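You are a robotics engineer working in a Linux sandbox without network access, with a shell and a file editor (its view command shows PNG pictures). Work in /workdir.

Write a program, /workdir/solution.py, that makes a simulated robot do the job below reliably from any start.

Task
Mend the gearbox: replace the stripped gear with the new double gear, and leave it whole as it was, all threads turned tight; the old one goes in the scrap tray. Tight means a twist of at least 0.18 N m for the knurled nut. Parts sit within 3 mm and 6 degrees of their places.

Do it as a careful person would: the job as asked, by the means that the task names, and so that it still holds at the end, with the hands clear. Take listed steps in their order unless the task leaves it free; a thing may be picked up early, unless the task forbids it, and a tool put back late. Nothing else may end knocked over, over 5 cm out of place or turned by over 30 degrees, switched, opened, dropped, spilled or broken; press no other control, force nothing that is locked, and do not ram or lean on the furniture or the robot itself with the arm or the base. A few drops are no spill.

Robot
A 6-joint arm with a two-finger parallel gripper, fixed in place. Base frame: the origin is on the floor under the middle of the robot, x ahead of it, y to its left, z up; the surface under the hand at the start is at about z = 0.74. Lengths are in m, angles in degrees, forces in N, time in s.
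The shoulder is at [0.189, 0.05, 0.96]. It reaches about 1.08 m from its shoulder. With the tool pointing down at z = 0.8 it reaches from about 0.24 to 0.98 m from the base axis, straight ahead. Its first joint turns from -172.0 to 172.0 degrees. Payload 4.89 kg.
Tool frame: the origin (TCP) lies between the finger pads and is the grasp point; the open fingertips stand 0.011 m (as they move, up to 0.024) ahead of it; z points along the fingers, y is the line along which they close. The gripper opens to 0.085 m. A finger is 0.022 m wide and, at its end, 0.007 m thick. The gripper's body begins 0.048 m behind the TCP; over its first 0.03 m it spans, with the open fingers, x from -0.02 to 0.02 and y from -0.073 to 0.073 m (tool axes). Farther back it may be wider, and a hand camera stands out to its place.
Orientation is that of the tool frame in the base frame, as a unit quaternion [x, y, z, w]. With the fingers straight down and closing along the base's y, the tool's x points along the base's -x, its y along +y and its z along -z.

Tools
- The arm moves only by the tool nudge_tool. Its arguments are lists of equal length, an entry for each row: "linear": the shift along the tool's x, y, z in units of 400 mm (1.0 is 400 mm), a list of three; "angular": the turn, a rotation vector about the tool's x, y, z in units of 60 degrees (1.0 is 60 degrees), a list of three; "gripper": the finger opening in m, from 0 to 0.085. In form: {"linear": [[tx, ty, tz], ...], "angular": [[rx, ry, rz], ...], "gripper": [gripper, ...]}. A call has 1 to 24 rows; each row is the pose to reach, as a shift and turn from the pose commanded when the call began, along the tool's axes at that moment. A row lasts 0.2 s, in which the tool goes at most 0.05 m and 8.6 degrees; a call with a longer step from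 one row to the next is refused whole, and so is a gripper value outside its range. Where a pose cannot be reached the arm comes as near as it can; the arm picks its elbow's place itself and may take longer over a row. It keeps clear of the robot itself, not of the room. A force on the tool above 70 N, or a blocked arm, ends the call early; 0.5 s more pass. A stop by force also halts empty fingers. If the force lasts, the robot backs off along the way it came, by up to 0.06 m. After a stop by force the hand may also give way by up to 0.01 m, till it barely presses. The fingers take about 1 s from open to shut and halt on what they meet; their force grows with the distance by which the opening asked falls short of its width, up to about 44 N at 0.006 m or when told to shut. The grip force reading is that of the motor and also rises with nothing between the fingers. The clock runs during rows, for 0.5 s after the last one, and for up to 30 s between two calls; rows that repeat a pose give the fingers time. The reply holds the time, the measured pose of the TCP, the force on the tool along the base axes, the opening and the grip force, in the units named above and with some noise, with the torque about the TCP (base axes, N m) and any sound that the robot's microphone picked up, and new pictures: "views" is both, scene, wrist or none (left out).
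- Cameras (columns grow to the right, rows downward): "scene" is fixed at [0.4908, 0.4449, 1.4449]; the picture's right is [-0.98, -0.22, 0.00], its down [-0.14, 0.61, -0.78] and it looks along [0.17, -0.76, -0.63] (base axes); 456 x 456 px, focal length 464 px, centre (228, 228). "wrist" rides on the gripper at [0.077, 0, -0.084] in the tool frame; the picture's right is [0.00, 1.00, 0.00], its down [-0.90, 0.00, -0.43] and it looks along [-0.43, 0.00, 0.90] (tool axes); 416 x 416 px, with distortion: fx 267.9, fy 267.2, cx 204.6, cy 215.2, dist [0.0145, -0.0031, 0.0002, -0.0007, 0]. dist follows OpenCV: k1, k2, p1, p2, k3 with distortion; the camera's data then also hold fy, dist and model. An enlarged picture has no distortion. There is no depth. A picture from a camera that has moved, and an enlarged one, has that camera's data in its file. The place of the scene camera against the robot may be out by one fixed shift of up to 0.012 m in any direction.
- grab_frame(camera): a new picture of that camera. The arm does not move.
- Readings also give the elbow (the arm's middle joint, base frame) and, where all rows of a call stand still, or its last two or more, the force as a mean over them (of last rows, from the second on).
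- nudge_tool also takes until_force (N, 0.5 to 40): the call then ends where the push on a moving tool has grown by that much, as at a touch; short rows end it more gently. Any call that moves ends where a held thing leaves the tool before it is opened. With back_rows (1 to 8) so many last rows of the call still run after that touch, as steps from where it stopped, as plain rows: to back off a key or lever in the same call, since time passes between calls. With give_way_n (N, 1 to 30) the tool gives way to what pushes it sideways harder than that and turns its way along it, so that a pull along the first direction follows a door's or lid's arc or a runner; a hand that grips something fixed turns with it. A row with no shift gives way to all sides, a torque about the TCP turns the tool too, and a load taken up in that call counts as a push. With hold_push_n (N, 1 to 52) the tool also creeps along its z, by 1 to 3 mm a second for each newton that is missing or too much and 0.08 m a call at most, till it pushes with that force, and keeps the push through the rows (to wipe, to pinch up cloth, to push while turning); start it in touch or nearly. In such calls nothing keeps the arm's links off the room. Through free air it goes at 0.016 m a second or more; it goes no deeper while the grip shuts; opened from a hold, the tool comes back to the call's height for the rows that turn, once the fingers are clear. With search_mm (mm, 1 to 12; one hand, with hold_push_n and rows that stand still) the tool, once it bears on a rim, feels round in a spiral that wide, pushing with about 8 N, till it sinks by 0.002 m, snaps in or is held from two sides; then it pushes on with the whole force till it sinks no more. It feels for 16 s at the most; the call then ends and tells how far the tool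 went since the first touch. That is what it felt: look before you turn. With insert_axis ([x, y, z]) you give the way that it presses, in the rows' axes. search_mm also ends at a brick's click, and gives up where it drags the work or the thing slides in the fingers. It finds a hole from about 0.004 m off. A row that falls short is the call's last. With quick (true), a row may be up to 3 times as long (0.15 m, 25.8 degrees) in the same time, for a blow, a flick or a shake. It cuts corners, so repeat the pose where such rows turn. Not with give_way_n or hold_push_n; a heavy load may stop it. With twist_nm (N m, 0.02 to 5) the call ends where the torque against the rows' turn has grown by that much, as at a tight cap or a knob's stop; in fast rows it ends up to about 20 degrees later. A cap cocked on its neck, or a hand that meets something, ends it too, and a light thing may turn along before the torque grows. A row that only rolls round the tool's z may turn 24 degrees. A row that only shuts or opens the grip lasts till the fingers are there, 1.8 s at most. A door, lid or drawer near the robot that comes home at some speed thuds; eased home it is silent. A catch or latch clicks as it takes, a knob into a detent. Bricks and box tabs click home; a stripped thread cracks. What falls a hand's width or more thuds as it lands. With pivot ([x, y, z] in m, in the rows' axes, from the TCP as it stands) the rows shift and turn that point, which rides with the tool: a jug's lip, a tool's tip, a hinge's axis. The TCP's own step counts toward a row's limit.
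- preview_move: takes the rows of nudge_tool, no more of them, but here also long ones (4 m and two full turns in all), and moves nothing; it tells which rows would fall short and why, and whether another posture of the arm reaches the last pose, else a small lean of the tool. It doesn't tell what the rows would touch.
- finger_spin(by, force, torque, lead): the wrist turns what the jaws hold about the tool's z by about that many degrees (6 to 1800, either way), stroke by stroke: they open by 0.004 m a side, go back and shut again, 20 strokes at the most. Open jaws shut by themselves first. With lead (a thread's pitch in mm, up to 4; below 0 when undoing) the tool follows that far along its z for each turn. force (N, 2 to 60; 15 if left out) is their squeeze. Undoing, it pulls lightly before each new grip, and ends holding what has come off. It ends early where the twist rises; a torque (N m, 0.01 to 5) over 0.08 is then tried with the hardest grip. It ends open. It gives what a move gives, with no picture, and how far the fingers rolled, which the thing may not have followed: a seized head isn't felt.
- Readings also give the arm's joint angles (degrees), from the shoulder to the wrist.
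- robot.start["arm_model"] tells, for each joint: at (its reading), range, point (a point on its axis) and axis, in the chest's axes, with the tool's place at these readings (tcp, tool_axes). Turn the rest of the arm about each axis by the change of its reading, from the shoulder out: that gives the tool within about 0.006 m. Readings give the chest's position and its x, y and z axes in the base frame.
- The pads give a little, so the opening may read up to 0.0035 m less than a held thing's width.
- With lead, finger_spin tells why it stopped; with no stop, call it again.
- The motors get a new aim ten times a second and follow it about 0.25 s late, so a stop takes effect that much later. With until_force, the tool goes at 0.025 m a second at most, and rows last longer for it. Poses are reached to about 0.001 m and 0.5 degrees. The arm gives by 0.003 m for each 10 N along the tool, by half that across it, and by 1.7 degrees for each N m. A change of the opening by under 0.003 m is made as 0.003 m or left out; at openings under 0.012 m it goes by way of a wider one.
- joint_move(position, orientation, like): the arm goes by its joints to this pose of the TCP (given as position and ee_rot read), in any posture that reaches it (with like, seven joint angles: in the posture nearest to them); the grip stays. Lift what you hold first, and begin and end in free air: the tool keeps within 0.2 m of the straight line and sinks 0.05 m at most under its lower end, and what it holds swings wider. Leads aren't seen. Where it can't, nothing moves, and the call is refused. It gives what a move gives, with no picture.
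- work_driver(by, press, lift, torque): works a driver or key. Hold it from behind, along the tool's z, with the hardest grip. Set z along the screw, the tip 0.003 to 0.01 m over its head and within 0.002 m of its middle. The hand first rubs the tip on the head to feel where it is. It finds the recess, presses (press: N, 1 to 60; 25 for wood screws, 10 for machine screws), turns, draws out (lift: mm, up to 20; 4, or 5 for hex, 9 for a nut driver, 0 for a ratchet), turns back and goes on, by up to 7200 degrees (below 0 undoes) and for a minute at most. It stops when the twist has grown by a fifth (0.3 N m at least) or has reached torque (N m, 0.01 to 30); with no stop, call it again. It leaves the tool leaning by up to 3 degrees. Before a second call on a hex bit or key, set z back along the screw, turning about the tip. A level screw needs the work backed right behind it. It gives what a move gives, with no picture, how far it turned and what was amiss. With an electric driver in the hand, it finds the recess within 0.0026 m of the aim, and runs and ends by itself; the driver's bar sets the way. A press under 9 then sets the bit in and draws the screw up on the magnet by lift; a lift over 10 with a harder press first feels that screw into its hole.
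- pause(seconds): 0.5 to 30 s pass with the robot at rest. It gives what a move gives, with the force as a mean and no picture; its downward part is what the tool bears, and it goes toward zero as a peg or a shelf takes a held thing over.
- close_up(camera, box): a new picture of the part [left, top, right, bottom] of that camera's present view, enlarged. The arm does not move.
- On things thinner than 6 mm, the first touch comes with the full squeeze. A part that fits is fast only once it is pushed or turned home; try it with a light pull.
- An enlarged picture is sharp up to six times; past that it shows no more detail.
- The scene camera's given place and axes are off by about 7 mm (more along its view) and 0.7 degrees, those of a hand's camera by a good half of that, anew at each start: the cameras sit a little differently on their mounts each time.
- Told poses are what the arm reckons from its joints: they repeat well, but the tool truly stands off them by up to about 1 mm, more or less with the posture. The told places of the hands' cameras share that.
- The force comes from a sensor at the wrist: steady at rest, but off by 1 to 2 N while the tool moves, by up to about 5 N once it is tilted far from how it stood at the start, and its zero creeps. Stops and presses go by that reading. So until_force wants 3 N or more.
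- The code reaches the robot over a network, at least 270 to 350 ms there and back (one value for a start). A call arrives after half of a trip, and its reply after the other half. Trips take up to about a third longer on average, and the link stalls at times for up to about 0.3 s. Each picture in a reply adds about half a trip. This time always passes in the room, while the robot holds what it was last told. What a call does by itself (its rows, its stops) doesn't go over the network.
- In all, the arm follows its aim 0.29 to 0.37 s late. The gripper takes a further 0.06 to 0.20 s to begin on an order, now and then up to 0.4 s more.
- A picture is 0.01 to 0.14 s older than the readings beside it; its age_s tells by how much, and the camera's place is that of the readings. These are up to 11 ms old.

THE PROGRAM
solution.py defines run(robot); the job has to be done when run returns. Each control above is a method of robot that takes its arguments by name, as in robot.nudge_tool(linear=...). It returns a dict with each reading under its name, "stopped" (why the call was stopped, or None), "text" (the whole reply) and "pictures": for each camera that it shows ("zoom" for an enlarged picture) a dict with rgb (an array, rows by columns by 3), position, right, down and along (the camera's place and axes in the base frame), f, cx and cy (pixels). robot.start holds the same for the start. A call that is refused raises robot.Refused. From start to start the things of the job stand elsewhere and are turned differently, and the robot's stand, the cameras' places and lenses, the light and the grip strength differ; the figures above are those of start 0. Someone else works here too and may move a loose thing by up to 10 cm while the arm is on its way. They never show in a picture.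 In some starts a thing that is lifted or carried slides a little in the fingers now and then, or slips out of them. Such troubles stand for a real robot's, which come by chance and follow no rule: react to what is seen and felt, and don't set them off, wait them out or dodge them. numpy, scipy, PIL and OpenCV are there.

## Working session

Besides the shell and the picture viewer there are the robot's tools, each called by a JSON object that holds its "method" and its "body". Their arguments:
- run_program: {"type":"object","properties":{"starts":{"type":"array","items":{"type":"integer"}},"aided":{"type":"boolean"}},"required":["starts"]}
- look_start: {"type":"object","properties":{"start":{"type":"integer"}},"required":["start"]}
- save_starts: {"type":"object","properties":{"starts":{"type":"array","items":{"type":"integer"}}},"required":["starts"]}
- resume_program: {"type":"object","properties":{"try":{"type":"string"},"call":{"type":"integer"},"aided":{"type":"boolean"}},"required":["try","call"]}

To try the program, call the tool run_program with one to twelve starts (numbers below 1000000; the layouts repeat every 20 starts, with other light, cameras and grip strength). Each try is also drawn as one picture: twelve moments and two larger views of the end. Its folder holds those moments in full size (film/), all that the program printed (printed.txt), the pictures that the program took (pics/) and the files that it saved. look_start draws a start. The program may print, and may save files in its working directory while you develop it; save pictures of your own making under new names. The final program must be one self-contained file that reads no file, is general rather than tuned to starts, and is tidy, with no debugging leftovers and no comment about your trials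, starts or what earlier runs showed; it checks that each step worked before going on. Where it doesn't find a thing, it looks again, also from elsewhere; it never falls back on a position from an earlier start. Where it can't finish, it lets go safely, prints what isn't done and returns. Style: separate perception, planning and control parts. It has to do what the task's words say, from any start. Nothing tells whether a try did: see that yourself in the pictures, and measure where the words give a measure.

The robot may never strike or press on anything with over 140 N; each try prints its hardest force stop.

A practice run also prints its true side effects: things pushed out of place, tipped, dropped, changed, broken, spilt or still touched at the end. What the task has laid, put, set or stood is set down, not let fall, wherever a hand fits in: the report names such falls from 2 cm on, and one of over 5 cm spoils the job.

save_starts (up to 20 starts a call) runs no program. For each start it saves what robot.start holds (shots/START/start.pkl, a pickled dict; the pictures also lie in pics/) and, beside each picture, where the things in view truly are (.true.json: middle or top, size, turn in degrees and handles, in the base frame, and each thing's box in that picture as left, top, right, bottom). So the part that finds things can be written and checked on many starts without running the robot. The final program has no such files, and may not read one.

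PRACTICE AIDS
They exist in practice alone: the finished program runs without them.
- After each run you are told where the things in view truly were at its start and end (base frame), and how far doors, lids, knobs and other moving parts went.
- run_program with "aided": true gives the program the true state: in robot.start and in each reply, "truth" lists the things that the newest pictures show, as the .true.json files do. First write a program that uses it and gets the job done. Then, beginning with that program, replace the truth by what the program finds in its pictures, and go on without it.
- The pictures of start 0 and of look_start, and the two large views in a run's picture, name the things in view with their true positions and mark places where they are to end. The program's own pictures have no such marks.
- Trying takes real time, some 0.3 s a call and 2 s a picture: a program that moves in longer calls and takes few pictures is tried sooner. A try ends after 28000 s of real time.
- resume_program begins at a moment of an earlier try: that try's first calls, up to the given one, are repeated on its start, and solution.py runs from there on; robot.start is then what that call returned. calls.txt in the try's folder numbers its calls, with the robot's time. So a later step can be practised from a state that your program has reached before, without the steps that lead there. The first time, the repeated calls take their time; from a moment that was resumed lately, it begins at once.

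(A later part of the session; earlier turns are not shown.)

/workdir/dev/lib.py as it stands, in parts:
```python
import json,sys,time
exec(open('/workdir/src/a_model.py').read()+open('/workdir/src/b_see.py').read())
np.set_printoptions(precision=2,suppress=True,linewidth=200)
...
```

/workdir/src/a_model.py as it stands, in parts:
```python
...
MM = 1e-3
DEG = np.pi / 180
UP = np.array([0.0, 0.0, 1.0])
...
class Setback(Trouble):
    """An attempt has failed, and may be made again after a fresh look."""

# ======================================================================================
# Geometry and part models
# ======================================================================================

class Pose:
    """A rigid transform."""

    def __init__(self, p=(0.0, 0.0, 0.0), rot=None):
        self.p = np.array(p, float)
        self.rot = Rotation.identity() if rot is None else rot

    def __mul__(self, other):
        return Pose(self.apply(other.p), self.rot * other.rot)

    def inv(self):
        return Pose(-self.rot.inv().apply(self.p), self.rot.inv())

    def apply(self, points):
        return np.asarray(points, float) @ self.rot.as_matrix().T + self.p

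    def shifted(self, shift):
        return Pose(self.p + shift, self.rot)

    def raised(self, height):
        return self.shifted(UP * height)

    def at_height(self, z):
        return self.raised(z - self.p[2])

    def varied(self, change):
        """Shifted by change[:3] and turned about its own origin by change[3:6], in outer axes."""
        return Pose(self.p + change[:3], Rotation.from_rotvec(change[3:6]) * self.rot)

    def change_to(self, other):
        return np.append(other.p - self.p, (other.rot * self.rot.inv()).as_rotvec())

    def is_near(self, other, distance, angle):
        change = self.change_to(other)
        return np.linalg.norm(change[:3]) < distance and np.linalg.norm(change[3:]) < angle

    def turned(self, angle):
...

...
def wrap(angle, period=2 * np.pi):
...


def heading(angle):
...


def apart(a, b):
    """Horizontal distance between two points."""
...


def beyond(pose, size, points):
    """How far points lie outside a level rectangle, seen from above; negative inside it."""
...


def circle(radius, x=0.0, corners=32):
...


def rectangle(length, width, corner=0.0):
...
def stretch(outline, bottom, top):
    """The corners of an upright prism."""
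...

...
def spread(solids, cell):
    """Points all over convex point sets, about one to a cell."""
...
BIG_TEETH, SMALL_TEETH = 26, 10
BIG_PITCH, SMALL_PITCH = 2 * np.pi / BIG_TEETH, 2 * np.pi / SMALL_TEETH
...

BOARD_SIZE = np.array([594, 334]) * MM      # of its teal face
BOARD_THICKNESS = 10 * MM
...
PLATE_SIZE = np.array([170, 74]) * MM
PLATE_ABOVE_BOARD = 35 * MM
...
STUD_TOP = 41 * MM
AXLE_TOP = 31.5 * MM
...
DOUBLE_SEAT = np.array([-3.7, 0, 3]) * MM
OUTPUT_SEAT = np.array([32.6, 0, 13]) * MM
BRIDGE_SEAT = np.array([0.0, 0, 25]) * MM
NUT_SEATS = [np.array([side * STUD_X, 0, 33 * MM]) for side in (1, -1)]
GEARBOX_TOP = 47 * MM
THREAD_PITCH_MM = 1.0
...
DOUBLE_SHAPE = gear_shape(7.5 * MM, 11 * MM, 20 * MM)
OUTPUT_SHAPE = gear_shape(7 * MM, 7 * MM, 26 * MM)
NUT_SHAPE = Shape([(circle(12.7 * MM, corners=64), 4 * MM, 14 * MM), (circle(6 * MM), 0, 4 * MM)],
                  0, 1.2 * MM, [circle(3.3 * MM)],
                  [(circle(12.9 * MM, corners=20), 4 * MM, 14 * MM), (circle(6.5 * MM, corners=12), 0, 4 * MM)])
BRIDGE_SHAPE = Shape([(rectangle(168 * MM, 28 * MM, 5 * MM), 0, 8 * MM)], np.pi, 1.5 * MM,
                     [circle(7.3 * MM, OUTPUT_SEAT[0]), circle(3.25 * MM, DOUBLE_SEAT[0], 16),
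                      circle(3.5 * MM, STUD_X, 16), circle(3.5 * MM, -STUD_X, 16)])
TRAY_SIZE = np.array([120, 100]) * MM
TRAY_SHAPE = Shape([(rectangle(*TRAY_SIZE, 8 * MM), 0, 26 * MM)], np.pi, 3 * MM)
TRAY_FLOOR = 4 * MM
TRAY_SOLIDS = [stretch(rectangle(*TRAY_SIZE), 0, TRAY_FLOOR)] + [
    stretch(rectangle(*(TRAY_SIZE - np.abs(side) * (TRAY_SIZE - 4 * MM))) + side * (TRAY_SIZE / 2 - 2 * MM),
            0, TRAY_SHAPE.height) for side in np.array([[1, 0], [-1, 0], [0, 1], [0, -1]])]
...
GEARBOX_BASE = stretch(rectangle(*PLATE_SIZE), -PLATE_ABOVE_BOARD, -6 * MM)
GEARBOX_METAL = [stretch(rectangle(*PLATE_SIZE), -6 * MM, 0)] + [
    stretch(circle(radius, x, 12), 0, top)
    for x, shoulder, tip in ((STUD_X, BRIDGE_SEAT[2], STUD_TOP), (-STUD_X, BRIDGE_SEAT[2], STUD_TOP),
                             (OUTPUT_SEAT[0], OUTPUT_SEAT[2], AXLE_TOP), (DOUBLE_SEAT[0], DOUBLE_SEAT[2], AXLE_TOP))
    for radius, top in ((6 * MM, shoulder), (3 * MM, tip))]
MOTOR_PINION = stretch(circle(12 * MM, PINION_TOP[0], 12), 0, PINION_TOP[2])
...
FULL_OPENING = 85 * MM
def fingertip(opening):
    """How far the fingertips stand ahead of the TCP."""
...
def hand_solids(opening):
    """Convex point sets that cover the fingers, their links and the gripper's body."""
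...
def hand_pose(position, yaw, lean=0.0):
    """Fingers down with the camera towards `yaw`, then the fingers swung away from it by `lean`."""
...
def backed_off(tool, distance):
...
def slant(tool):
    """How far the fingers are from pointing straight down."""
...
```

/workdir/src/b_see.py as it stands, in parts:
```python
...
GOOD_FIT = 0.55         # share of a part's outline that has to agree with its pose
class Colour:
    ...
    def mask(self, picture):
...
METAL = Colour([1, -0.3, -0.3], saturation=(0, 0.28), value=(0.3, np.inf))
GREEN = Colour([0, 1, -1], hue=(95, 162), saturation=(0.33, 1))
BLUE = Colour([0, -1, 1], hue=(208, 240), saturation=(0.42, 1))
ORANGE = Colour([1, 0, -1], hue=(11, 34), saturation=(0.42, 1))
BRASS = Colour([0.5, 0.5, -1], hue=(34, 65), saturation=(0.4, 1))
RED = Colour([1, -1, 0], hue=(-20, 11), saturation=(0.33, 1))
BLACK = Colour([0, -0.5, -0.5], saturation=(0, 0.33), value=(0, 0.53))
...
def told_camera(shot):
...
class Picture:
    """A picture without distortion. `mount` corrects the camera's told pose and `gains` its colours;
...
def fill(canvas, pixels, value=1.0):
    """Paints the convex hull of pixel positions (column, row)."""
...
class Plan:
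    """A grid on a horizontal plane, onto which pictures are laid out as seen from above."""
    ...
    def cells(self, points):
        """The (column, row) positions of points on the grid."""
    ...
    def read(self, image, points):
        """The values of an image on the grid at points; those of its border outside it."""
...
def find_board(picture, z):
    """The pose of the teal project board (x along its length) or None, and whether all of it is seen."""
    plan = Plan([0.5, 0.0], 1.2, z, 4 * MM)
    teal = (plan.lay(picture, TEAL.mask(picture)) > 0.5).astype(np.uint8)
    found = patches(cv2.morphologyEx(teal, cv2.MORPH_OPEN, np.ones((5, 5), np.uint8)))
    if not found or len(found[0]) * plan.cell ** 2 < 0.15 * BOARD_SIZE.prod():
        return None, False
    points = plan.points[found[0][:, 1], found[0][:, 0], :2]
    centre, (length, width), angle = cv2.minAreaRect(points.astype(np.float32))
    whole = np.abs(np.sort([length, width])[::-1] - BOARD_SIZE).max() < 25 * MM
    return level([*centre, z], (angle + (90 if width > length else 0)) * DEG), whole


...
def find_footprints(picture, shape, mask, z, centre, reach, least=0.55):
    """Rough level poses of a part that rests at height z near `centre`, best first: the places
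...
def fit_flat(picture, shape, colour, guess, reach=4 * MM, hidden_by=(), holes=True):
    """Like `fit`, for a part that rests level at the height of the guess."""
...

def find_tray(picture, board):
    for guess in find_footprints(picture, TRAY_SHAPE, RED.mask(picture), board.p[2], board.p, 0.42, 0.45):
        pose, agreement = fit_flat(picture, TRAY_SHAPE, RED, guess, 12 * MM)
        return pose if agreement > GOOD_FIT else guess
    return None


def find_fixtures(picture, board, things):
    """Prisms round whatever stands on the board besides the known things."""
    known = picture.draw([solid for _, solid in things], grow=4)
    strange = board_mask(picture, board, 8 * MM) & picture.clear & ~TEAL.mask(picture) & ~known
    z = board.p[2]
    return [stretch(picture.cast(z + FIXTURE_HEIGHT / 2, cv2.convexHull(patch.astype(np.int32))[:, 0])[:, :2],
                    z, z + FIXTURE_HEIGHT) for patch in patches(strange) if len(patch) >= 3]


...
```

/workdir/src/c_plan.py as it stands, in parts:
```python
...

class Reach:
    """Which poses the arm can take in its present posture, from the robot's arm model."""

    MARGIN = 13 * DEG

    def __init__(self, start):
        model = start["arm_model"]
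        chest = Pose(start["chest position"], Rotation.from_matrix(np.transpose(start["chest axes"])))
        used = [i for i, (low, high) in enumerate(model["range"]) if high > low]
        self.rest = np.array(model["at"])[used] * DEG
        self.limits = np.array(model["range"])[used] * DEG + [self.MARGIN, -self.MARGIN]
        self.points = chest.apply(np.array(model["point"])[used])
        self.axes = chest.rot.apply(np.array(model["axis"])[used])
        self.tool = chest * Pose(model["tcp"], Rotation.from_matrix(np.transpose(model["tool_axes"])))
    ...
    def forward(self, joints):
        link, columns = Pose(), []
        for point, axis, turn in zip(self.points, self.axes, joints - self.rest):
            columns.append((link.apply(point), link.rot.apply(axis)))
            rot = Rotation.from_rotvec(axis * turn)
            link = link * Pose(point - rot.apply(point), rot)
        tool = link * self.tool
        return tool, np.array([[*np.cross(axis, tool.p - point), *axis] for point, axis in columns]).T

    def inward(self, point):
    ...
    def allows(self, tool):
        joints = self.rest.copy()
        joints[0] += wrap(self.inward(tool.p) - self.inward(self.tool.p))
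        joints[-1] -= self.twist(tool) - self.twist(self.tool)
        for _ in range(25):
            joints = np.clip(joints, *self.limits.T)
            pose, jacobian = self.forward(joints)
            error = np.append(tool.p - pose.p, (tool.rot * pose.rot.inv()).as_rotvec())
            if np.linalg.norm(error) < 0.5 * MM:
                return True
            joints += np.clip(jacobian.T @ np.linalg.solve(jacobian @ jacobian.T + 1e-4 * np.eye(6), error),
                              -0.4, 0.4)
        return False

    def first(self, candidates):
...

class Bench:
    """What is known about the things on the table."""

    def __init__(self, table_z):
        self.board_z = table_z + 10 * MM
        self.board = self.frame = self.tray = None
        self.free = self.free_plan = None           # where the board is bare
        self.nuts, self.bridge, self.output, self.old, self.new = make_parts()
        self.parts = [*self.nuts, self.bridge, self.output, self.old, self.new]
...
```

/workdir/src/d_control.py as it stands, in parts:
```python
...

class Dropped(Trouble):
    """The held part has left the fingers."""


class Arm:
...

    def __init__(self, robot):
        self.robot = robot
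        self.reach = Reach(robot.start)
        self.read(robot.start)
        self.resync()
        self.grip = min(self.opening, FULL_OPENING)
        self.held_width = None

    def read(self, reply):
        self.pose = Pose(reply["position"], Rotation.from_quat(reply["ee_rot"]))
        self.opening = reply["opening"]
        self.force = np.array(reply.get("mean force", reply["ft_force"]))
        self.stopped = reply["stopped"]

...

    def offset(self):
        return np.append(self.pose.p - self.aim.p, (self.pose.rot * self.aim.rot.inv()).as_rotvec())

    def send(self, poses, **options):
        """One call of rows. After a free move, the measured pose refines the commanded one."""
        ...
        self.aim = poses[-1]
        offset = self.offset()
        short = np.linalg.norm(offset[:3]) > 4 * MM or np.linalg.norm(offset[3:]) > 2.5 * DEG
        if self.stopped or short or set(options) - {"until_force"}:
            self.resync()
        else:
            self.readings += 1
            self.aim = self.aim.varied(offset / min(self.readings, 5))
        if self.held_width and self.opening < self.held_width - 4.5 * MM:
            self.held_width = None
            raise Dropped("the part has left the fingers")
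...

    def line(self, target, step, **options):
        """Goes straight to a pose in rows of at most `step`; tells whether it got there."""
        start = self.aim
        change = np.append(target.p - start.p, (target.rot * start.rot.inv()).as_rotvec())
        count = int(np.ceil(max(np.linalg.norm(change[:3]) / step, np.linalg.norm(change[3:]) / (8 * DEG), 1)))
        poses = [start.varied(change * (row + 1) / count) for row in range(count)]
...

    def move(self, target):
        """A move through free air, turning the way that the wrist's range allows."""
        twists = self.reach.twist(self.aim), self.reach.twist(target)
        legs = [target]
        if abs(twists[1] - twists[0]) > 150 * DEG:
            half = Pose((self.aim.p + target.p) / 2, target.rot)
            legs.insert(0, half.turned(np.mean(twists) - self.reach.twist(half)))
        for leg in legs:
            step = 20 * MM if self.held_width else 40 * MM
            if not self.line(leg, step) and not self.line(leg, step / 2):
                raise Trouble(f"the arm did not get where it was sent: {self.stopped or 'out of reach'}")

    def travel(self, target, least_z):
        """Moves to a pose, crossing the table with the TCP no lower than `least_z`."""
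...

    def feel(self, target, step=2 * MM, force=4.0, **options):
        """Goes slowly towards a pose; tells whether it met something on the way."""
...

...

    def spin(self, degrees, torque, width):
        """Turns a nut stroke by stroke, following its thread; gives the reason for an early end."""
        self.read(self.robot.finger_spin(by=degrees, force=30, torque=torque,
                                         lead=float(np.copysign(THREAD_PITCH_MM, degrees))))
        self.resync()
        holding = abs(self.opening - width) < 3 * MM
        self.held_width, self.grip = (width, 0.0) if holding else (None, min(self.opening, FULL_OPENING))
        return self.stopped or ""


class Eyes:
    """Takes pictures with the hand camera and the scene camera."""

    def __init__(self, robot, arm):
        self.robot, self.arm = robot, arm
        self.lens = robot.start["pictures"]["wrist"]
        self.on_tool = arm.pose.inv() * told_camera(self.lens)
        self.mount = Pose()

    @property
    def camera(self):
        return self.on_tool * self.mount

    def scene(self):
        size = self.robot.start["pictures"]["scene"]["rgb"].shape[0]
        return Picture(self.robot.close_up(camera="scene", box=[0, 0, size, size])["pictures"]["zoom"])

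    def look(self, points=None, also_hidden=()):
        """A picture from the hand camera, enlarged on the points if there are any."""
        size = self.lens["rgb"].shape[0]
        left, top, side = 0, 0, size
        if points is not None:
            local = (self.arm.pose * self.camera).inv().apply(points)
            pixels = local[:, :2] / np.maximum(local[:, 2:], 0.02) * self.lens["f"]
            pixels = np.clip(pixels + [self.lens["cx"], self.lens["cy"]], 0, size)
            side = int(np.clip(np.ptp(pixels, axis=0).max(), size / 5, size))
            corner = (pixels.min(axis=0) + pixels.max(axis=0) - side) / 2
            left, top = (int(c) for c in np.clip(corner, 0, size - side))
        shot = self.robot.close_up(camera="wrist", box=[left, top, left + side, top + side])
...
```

```bash
cd /workdir && python3 - <<'E'
s=open('src/a_model.py').read()
s=s.replace("np.array([594, 334])","np.array([588, 328])")
open('src/a_model.py','w').write(s)
s=open('src/b_see.py').read()
s=s.replace("BOARD_SIZE).max() < 25 * MM","BOARD_SIZE).max() < 30 * MM")
a=s.index('def find_tray'); b=s.index('def find_fixtures')
s=s[:a]+'''def find_tray(picture, board, last=None):
    """The pose of the scrap tray or None; it is sought first where it was last."""
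    if last is not None:
        pose, agreement = fit_flat(picture, TRAY_SHAPE, RED, last, 12 * MM)
        if agreement > 0.8:
            return pose
    for guess in find_footprints(picture, TRAY_SHAPE, RED.mask(picture), board.p[2], board.p, 0.42, 0.45):
        pose, agreement = fit_flat(picture, TRAY_SHAPE, RED, guess, 12 * MM)
        return pose if agreement > GOOD_FIT else guess
    return None


'''+s[b:]
open('src/b_see.py','w').write(s)

old=open('src/c_plan.py').read()
reach=old[old.index('class Reach:'):old.index('class Bench:')]
reach=reach.replace('''    MARGIN = 13 * DEG
''','''    MARGIN = 13 * DEG
    LOWEST_WRIST = TABLE_Z + 0.15       # keeps the wrist's housings above everything on the board
''').replace('''        link, columns = Pose(), []
''','''        """The tool's pose, its Jacobian and a point on each joint's axis."""
        link, columns = Pose(), []
''').replace('''        return tool, np.array([[*np.cross(axis, tool.p - point), *axis] for point, axis in columns]).T
''','''        jacobian = np.array([[*np.cross(axis, tool.p - point), *axis] for point, axis in columns]).T
        return tool, jacobian, np.array([point for point, _ in columns])
''').replace('''            pose, jacobian = self.forward(joints)
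            error = np.append(tool.p - pose.p, (tool.rot * pose.rot.inv()).as_rotvec())
            if np.linalg.norm(error) < 0.5 * MM:
                return True
''','''            pose, jacobian, points = self.forward(joints)
            error = pose.change_to(tool)
            if np.linalg.norm(error) < 0.5 * MM:
                return points[-3:-1, 2].min() > self.LOWEST_WRIST
''')
new='''
# ======================================================================================
# Planning
# ======================================================================================

TABLE_Z = 0.74
HOVER = 60 * MM                 # how far short of a grasp the hand stops to look
JAW_ROOM = 16 * MM              # how much wider than a part the fingers open
LEANS = (-40 * DEG, 60 * DEG)   # how far the hand can lean near the board: camera down, camera up


class Grip:
    """A place to close the fingers on a part: across `width`, between two heights on its axis,
    with the fingertips at height `tips`. On a hub they must not go lower, for the wheel is there.
    The hand can be turned about the axis in steps of `period`."""

    def __init__(self, width, low, high, tips, period=30 * DEG, hub=False):
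        self.width, self.low, self.high, self.tips = np.array([width, low, high, tips]) * MM
        self.period, self.hub = period, hub

    def contact(self, tool):
        """The length of the line of contact with the pads, for a tool pose in the part's frame."""
        line = tool.inv().apply(np.outer(np.linspace(self.low, self.high, 21), UP))
        on_pad = (np.abs(line[:, 0]) < 10.5 * MM) & (line[:, 2] < fingertip(self.width) - 0.5 * MM)
        return on_pad.mean() * (self.high - self.low)


class Part:
    """A loose part: how it looks, how it is gripped, where it belongs, and where it is.
    It is fitted with the first of its grips."""

    def __init__(self, name, shape, colour, grips, seat, pin_top):
        self.name, self.shape, self.colour, self.grips = name, shape, colour, grips
        self.seat = seat                    # its place in the gearbox
        self.entry = pin_top - seat[2]      # how far above its seat it meets its pin
        self.seated = True
        self.pose = None                    # where it rests, if that is known
        self.last_place = None              # where it was, if not
        self.tumbled = False                # it may lie any way up
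        self.shunned = []                   # hand yaws at which the fingers met something

    def rest(self, pose, seated=False):
        self.pose, self.seated, self.tumbled, self.shunned = pose, seated, False, []

    def lose(self, place, tumbled):
        self.pose, self.seated, self.last_place = None, False, place
        self.tumbled |= tumbled


class Hold:
    """A part in the hand: by which grip, and its pose in the tool frame."""

    def __init__(self, part, grip, pose):
        self.part, self.grip, self.pose = part, grip, pose

    @property
    def square(self):
        """Whether the part can be fitted like this, by an upright hand."""
        return self.grip is self.part.grips[0] and (hand_pose([0, 0, 0], 0) * self.pose).tilt < 4 * DEG

    def corners(self, tool):
        return (tool * self.pose).apply(self.part.shape.corners)


def make_parts():
    """The two nuts, the bridge, the output gear, the stripped gear and the new gear."""
    wheel = Grip(55.5, 0, 8, 1.3)
    nuts = [Part("knurled nut", NUT_SHAPE, BLACK, [Grip(26, 4, 14, 3)], seat, STUD_TOP) for seat in NUT_SEATS]
    bridge = Part("bearing bridge", BRIDGE_SHAPE, METAL, [Grip(28, 0, 8, 1.3, np.pi)], BRIDGE_SEAT, STUD_TOP)
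    output = Part("output gear", OUTPUT_SHAPE, BLUE, [Grip(14, 8, 26, 11, hub=True), wheel], OUTPUT_SEAT, AXLE_TOP)
    old, new = (Part(name, DOUBLE_SHAPE, colour, [Grip(23, 8, 20, 9.7, SMALL_PITCH, hub=True), wheel],
                     DOUBLE_SEAT, AXLE_TOP) for name, colour in (("stripped gear", ORANGE), ("new double gear", GREEN)))
    new.seated = False
    return nuts, bridge, output, old, new


class Bench:
    """What is known about the things on the table."""

    def __init__(self):
        self.board_z = TABLE_Z + BOARD_THICKNESS
        self.board = self.frame = self.tray = None
        self.plan = self.bare = None        # a grid over the board, and where it is bare
        self.fixtures = []
        self.nuts, self.bridge, self.output, self.old, self.new = make_parts()
        self.parts = [*self.nuts, self.bridge, self.output, self.old, self.new]

    @property
    def plate_z(self):
        return self.board_z + PLATE_ABOVE_BOARD

    @property
    def safe_z(self):
        """The height above which nothing on the board is in the way."""
        return self.plate_z + GEARBOX_TOP + 8 * MM

    def seat(self, part):
        return self.frame * Pose(part.seat)

    def place_board(self, board):
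        self.board = board.at_height(self.board_z)
        self.plan = Plan(board.p, 0.42, self.board_z, 1.5 * MM)

    def place_gearbox(self, frame):
        self.frame = frame
        for part in self.parts:
            if part.seated:
                part.pose = self.seat(part)

    def things(self, skip=None):
        """What stands on the board, as (colour, convex point set)."""
        things = [(METAL, solid) for solid in self.fixtures]
        groups = [(self.frame, BLACK, [GEARBOX_BASE]), (self.frame, METAL, GEARBOX_METAL),
                  (self.frame, BRASS, [MOTOR_PINION]), (self.tray, RED, TRAY_SOLIDS)]
        groups += [(part.pose, part.colour, part.shape.bulk) for part in self.parts if part is not skip]
        return things + [(colour, pose.apply(solid)) for pose, colour, solids in groups
                         if pose is not None for solid in solids]

    def at_gearbox(self, part):
        """Whether a part is in the gearbox, lies on it or leans on it."""
        corners = part.pose.apply(part.shape.corners)
        return beyond(self.frame, PLATE_SIZE, corners).min() < 3 * MM and corners[:, 2].max() > self.plate_z - 8 * MM

    def in_tray(self, part):
        return self.tray is not None and beyond(self.tray, TRAY_SIZE, part.pose.p) < -8 * MM \\
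            and part.pose.apply(part.shape.corners)[:, 2].min() < self.board_z + 12 * MM

    def on_stud(self, part):
        return part in self.nuts and part.pose.tilt < 12 * DEG and any(
            apart(part.pose.p, self.seat(nut).p) < 4 * MM for nut in self.nuts) \\
            and 25 * MM < part.pose.p[2] - self.plate_z < STUD_TOP + 2 * MM

    def floor(self, part):
        """The height at which a part would lie flat, where it is."""
        return self.board_z + TRAY_FLOOR * self.in_tray(part)

    def lies_flat(self, part):
        return part.pose.tilt < 9 * DEG and abs(part.pose.p[2] - self.floor(part)) < 2.5 * MM


class Relief:
    """The height of whatever stands on the table. What is beside the board is not known, and
    is taken to rise with the distance from it."""

    MARGINS = np.array([8, 5, 3, 1.5]) * MM

    def __init__(self, bench, skip=None):
        self.plan = plan = bench.plan
        off = beyond(bench.board, BOARD_SIZE + 12 * MM, plan.points)
        ground = np.where(off < 0, 0, 1.4 * np.maximum(off - 30 * MM, 0) - BOARD_THICKNESS) + bench.board_z
        tops = np.zeros(ground.shape, np.float32)
        for solid in sorted((solid for _, solid in bench.things(skip)), key=lambda solid: solid[:, 2].max()):
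            fill(tops, plan.cells(solid), solid[:, 2].max())
        self.heights = np.maximum(ground, tops).astype(np.float32)
        self.grown = [cv2.dilate(self.heights, cv2.getStructuringElement(
            cv2.MORPH_ELLIPSE, (2 * round(margin / plan.cell) + 1,) * 2)) for margin in self.MARGINS]

    def room(self, points):
        """How much room the points have to their sides, up to the widest margin; 0 for none."""
        return next((margin for margin, heights in zip(self.MARGINS, self.grown)
                     if np.all(points[:, 2] > self.plan.read(heights, points))), 0.0)


'''+reach+'''class Planner:
    """Chooses the hand's poses: to look, to grip, to set down, to fit, and on the way there."""

    def __init__(self, bench, reach, camera):
        self.bench, self.reach, self.camera = bench, reach, camera
        housing = camera.apply(stretch(rectangle(54 * MM, 54 * MM), -30 * MM, 5 * MM))
        wrist = stretch(circle(47 * MM, corners=8), -0.3, -0.1)

        def hand(*openings):
            return spread([solid for opening in openings for solid in hand_solids(opening)] + [housing, wrist], 4 * MM)

        self.open_hand = hand(FULL_OPENING)
        self.hands = {grip: hand(grip.width, grip.width + JAW_ROOM) for part in bench.parts for grip in part.grips}

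    @property
    def working_yaw(self):
        """The hand's yaw at the gearbox: fingers closing across it, the wrist near mid range."""
        return self.easier(self.bench.frame, 0.0)

    def easier(self, pose, turn):
        """Of the two hand yaws in line with a pose's own plus `turn`, the one that twists the wrist less."""
        return min((pose.yaw + turn, pose.yaw + turn + np.pi),
                   key=lambda yaw: abs(self.reach.twist(hand_pose(pose.p, yaw))))

    def route(self, start, target, hold):
        """Waypoints over everything on the board, to above the target. A slanting hand goes upright."""
        if start.is_near(target.at_height(start.p[2]), 6 * MM, 10 * DEG):
            return []
        poses = [start, target]
        if max(slant(start), slant(target)) > 30 * DEG:
            poses[1:1] = [hand_pose(pose.p, pose.yaw) for pose in poses]
        hang = [pose.p[2] - hold.corners(pose)[:, 2].min() for pose in poses if hold]
        least_z = self.bench.safe_z + max([fingertip(0.0) + 3 * MM] + hang)
        return [self.within_reach(pose.at_height(max(pose.p[2], least_z))) for pose in poses]

    def within_reach(self, pose):
        """The pose, drawn in towards the robot as far as needed."""
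        inward = heading(self.reach.inward(pose.p))
        return self.reach.first(pose.shifted(inward * d) for d in np.arange(0, 0.16, 0.01)) or pose

    # ---- views

    def view(self, target, yaw, height, back, side=0.0, lean=0.0):
        """The tool pose that puts the camera `height` above a point, `back` from it along its own yaw."""
        place = target + UP * height + back * heading(yaw) + side * heading(yaw + np.pi / 2)
        return hand_pose(place, yaw, lean) * Pose(-self.camera.p)

    def overview(self, target, yaw, height):
        """A reachable pose from which the camera sees far around a point, or None."""
        return self.reach.first(self.view(target, yaw, rise, rise * np.tan(lean + 11 * DEG), lean=lean)
                                for rise in height * np.array([1, 0.85, 0.7]) for lean in np.arange(0, 41, 8) * DEG)

    def board_views(self):
        """Views of the board: the whole of it first, then each end from nearer by, then from higher up."""
        board = self.bench.board
        yaw = self.easier(board, np.pi / 2)
        for along, turn, height in ((0, 0, 0.47), (0.18, 25, 0.36), (-0.18, -25, 0.36), (0, 30, 0.55)):
            pose = self.overview(board.apply([along, 0, 0]), yaw + turn * DEG, height)
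            if pose is not None:
                yield pose

    def gearbox_view(self):
        return self.reach.first(self.view(self.bench.frame.p, self.working_yaw, 0.175, 0.07, side)
                                for side in (0, 0.04, -0.04, 0.08, -0.08))

    def calibration_views(self):
        """Views of the plate that differ in yaw, in height and in sideways place."""
        centre, yaw = self.bench.frame.p, self.working_yaw
        way = -np.sign(self.reach.twist(hand_pose(centre, yaw))) or 1.0
        views = [(2, 0.25, 0.045, 0.0), (1, 0.35, 0.05, 0.0), (1, 0.18, 0.03, 0.0),
                 (0, 0.25, 0.045, 0.085), (0, 0.25, 0.045, -0.085)]
        poses = [self.view(centre, yaw + way * quarters * np.pi / 2, height, back, side)
                 for quarters, height, back, side in views]
        return [pose for pose in poses if self.reach.allows(pose)]

    def inspection_views(self, point):
        """Up to four slanting views of a point, from as different sides as the arm can manage."""
        relief, views = Relief(self.bench), []
        height = max(self.bench.safe_z + 0.12 - point[2], 0.19)
        for twist in np.arange(-135, 136, 22.5) * DEG:
            poses = (self.view(point, self.reach.inward(point) + twist, height, height * np.tan(lean + 36 * DEG),
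                               lean=lean) for lean in np.array([0, 8, 16]) * DEG)
            views.append(self.reach.first(pose for pose in poses if relief.room(pose.apply(self.open_hand)) > 5 * MM))
        views = [view for view in views if view is not None]
        return [views[i] for i in np.unique(np.rint(np.linspace(0, len(views) - 1, 4)).astype(int))] if views else []

    # ---- gripping

    def grasp(self, part, present):
        """The best tool pose and hold to pick a part up with, or None. The hand is square to the part
        if it can be; else the part is held so that it can be set down as nearly upright as possible."""
        relief, best = Relief(self.bench, part), (np.inf, None)
        for cost, grip, yaw, pitch in sorted(self.grasp_turns(part, present), key=lambda option: option[0]):
            if cost >= best[0]:
                break
            if not self.reach.allows(part.pose * backed_off(hand_pose([0, 0, 0], yaw, pitch), HOVER)):
                continue
            for extra, on_part in self.grasp_places(grip, yaw, pitch):
                if cost + extra >= best[0]:
                    break
                tool = part.pose * on_part
                room = min(relief.room(pose.apply(self.hands[grip])) for pose in (tool, backed_off(tool, 25 * MM)))
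                total_cost = cost + extra + (Relief.MARGINS[0] - room) / MM
                if room and total_cost < best[0]:
                    if not (self.reach.allows(tool) and self.reach.allows(tool.raised(25 * MM))):
                        break
                    best = total_cost, (tool, Hold(part, grip, on_part.inv()))
        return best[1]

    def grasp_turns(self, part, present):
        """The ways to turn the hand against a part, as (cost, grip, yaw, pitch) in the part's frame."""
        for grip in part.grips:
            for yaw, pitch in itertools.product(np.arange(0, 2 * np.pi - 1e-6, grip.period),
                                                np.arange(-180, 180, 4) * DEG):
                tool = part.pose * hand_pose([0, 0, 0], yaw, pitch)
                askew = np.arcsin(abs(tool.rot.apply([0, 1, 0])[2]))
                if slant(tool) > LEANS[1] + 1e-3 or askew > 40 * DEG:
                    continue
                cost = 4 * (bool(pitch) or grip is not part.grips[0]) + 2 * (grip is not part.grips[0])
                cost += 15 * abs(pitch - np.clip(pitch, *LEANS)) + 2 * abs(pitch) + 2 * slant(tool) + 3 * askew
                cost += 0.3 * abs(self.reach.twist(tool)) + 0.5 * abs(wrap(tool.yaw - present.yaw))
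                cost += 5 * sum(abs(wrap(tool.yaw - other, np.pi)) < 25 * DEG for other in part.shunned)
                if part.shape.oblong:
                    cost += abs(self.reach.twist(self.bench.seat(part) * hand_pose([0, 0, 0], yaw)))
                yield cost, grip, yaw, pitch

    def grasp_places(self, grip, yaw, pitch):
        """The ways to lay the pads on a grip, as (cost, tool pose in the part's frame), cheapest first."""
        middle, places = (grip.low + grip.high) / 2, []
        for aside, back in itertools.product(np.arange(-9, 10, 3) * MM, np.arange(-3, 9.1, 1.5) * MM):
            tool = hand_pose(UP * middle, yaw, pitch) * Pose([aside, 0, middle - grip.tips - back - fingertip(grip.width)])
            contact = grip.contact(tool)
            if contact < 3.5 * MM or (grip.hub and tool.apply(self.hands[grip])[:, 2].min() < grip.tips - 0.6 * MM):
                continue
            places.append((0.5 * max(8 - contact / MM, 0) + 0.1 * (abs(aside) + abs(back)) / MM, tool))
        return sorted(places, key=lambda place: place[0])

    # ---- setting down

    def parking(self, hold, present):
        """The tool pose that sets the held part on bare board near its seat, as upright as the hand
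        can turn it, where an upright hand can reach it; or None."""
        bench, plan, hand = self.bench, self.bench.plan, self.hands[hold.grip]
        relief = Relief(bench, hold.part)
        bare = bench.bare & (np.abs(relief.heights - bench.board_z) < 1 * MM)
        spare = cv2.distanceTransform(bare.astype(np.uint8), cv2.DIST_L2, 3) * plan.cell
        places = plan.points[::6, ::6][spare[::6, ::6] > 15 * MM]
        body = hold.pose.apply(spread(hold.part.shape.bulk, 6 * MM))
        leans = np.arange(LEANS[0], LEANS[1] + 1e-3, 1 * DEG)
        ideal = 0.0 if hold.square else min(leans, key=lambda lean: (hand_pose([0, 0, 0], 0, lean) * hold.pose).tilt)
        options = []
        for yaw, lean in itertools.product(self.working_yaw + np.arange(0, 360, 30) * DEG,
                                           {ideal, 0.9 * ideal, 0.75 * ideal}):
            tool = hand_pose([0, 0, 0], yaw, lean)
            points = tool.apply(np.vstack([body, hand]))
            low = points[points[:, 2] < points[:, 2].min() + 20 * MM]
            margins = plan.read(spare, places[:, None] + low).min(axis=1)
            costs = 10 * np.linalg.norm(places - bench.seat(hold.part).p, axis=1) + 40 * np.maximum(28 * MM - margins, 0)
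            found = 0
            for i in np.argsort(costs)[margins[np.argsort(costs)] > 5 * MM]:
                there = tool.shifted(places[i] + UP * (0.1 * MM - low[:, 2].min()))
                if relief.room(there.apply(hand)) > 5 * MM:
                    turning = 0.3 * abs(self.reach.twist(there)) + 0.2 * abs(wrap(yaw - present.yaw))
                    options.append((costs[i] + turning + 20 * (there * hold.pose).tilt, there))
                    found += 1
                    if found == 3:
                        break
        return next((tool for _, tool in sorted(options, key=lambda option: option[0])
                     if self.reach.allows(tool) and self.reach.allows(hand_pose(tool.p + UP * 0.11, tool.yaw))), None)

    def tray_place(self, hold):
        """The tool pose that sets the held part in the middle of the tray, or None."""
        relief = Relief(self.bench, hold.part)
        tools = [hand_pose(self.bench.tray.p + UP * TRAY_FLOOR, self.working_yaw + turn * DEG) * Pose(-hold.pose.p)
                 for turn in (0, 45, -45, 90, -90, 135, -135)]
        return self.reach.first(sorted(tools, key=lambda tool: -relief.room(tool.apply(self.hands[hold.grip]))))

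    def seating(self, hold, mate_phase):
        """The upright tool pose at which the held part is on its seat. A gear is turned to mesh
        with the small gear beside it, which has a tooth towards `mate_phase`."""
        frame, yaw = self.bench.frame, self.working_yaw
        now = (hand_pose([0, 0, 0], yaw) * hold.pose).yaw
        if hold.part.shape.oblong:
            yaw += wrap(frame.yaw - now)
        elif mate_phase is not None:
            ahead = (mate_phase - frame.yaw) * SMALL_TEETH
            yaw += wrap(frame.yaw + np.pi + (np.pi - ahead) / BIG_TEETH - now, BIG_PITCH)
        return hand_pose(self.bench.seat(hold.part).p, yaw) * Pose(-hold.pose.p)
'''
open('src/c_plan.py','w').write(new)

s=open('src/d_control.py').read()
s=s.replace("class Dropped(Trouble):","class Dropped(Setback):")
s=s.replace('''    def __init__(self, robot):
        self.robot = robot
        self.reach = Reach(robot.start)
''','''    def __init__(self, robot, reach):
        self.robot, self.reach = robot, reach
''')
s=s.replace('''    def offset(self):
        return np.append(self.pose.p - self.aim.p, (self.pose.rot * self.aim.rot.inv()).as_rotvec())

''','')
s=s.replace('''        offset = self.offset()
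        short = np.linalg.norm(offset[:3]) > 4 * MM or np.linalg.norm(offset[3:]) > 2.5 * DEG
''','''        short = not self.pose.is_near(self.aim, 4 * MM, 2.5 * DEG)
''').replace("self.aim.varied(offset / min(self.readings, 5))","self.aim.varied(self.aim.change_to(self.pose) / min(self.readings, 5))")
s=s.replace('''        if self.held_width and self.opening < self.held_width - 4.5 * MM:
''','''        if self.held_width and (self.opening < self.held_width - 4.5 * MM or "left the tool" in self.stopped):
''').replace('''self.stopped = reply["stopped"]''','''self.stopped = reply["stopped"] or ""''').replace('''        self.force = np.array(reply.get("mean force", reply["ft_force"]))
''','')
s=s.replace('''        start = self.aim
        change = np.append(target.p - start.p, (target.rot * start.rot.inv()).as_rotvec())
''','''        start, change = self.aim, self.aim.change_to(target)
''')
a=s.index('    def move(self'); b=s.index('    def feel(')
s=s[:a]+'''    def move(self, target):
        """A move through free air, turning the way that the wrist's range allows."""
        twists = self.reach.twist(self.aim), self.reach.twist(target)
        legs = [target]
        if abs(twists[1] - twists[0]) > 150 * DEG:
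            half = Pose((self.aim.p + target.p) / 2, target.rot)
            legs.insert(0, half.turned(np.mean(twists) - self.reach.twist(half)))
        step = 20 * MM if self.held_width else 40 * MM
        for leg in legs:
            if not self.line(leg, step) and (self.stopped or not self.line(leg, step / 2)):
                raise Setback(f"the arm did not get where it was sent ({self.stopped or 'out of reach'})")

'''+s[b:]
s=s.replace('''    def spin(self, degrees, torque, width):
        """Turns a nut stroke by stroke, following its thread; gives the reason for an early end."""
        self.read(self.robot.finger_spin(by=degrees, force=30, torque=torque,
                                         lead=float(np.copysign(THREAD_PITCH_MM, degrees))))
''','''    def spin(self, turns, torque, width):
        """Turns a nut stroke by stroke, following its thread; gives the turns made."""
        reply = self.robot.finger_spin(by=360 * turns, force=30, torque=torque,
                                       lead=float(np.copysign(THREAD_PITCH_MM, turns)))
        self.read(reply)
''').replace('''        return self.stopped or ""
''','''        return abs(reply["fingers rolled"]) / 360
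''')
a=s.index('class Eyes')
s=s[:a]+'''class Eyes:
    """Takes pictures with the hand camera and the scene camera."""

    def __init__(self, robot, arm):
        self.robot, self.arm = robot, arm
        self.lens = robot.start["pictures"]["wrist"]
        self.camera = arm.pose.inv() * told_camera(self.lens)       # in the tool frame
        self.mount, self.gains = Pose(), np.ones(3)

    def scene(self):
        size = self.robot.start["pictures"]["scene"]["rgb"].shape[0]
        return Picture(self.robot.close_up(camera="scene", box=[0, 0, size, size])["pictures"]["zoom"])

    def look(self, points=None):
        """A picture from the hand camera, enlarged on the points if there are any."""
        size = self.lens["rgb"].shape[0]
        left, top, side = 0, 0, size
        if points is not None:
            local = (self.arm.pose * self.camera * self.mount).inv().apply(points)
            pixels = local[:, :2] / np.maximum(local[:, 2:], 0.02) * self.lens["f"]
            pixels = np.clip(pixels + [self.lens["cx"], self.lens["cy"]], 0, size)
            side = int(np.clip(np.ptp(pixels, axis=0).max(), size / 5, size))
            corner = (pixels.min(axis=0) + pixels.max(axis=0) - side) / 2
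            left, top = (int(c) for c in np.clip(corner, 0, size - side))
        shot = self.robot.close_up(camera="wrist", box=[left, top, left + side, top + side])
        hand = [self.arm.pose.apply(solid) for solid in hand_solids(self.arm.opening)]
        return Picture(shot["pictures"]["zoom"], self.mount, hand, self.gains)
'''
open('src/d_control.py','w').write(s)
E
grep -rh "fingers rolled" runs/0*/calls.txt | head -2; grep -rn "fingers rolled\|fingers_rolled" runs/00[2-9]*/printed.txt | head -3 | cut -c1-400
```

```text
runs/003_start2/printed.txt:14:t: 112.0 | position: [0.6351, -0.573, 0.846] | ee_rot: [-0.707, 0.708, 0.002, 0.004] | ft_force: [0.3, 0.1, -0.2] | mean force: [0.36, 0.08, -0.14] | torque: [-0.01, 0.06, 0.01] | opening: 0.0387 | grasp_force: 0.1 | joint angles: [-54.5, 51.7, 0.0, 58.4, 109.7, 89.6, -144.5] | fingers rolled: -720.0 | strokes: 5
runs/003_start2/printed.txt:16:t: 179.1 | position: [0.635, -0.5727, 0.8484] | ee_rot: [-0.705, 0.709, 0.004, 0.001] | ft_force: [0.3, 0.4, -0.3] | mean force: [0.28, 0.35, -0.2] | torque: [-0.09, 0.04, 0.01] | opening: 0.0387 | grasp_force: 0.1 | joint angles: [-54.4, 51.7, 0.0, 58.0, 109.2, 90.0, -144.1] | fingers rolled: -720.0 | strokes: 5
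runs/003_start2/printed.txt:18:t: 242.3 | position: [0.635, -0.573, 0.8563] | ee_rot: [-0.706, 0.708, -0.002, -0.002] | ft_force: [0.1, 0.3, -0.3] | torque: [-0.05, 0.0, 0.0] | opening: 0.026 | grasp_force: 41.0 | joint angles: [-54.3, 50.9, 0.0, 58.5, 109.7, 90.3, -144.1] | fingers rolled: -720.0 | strokes: 5 | stopped: it has come off its thread and is still held
```

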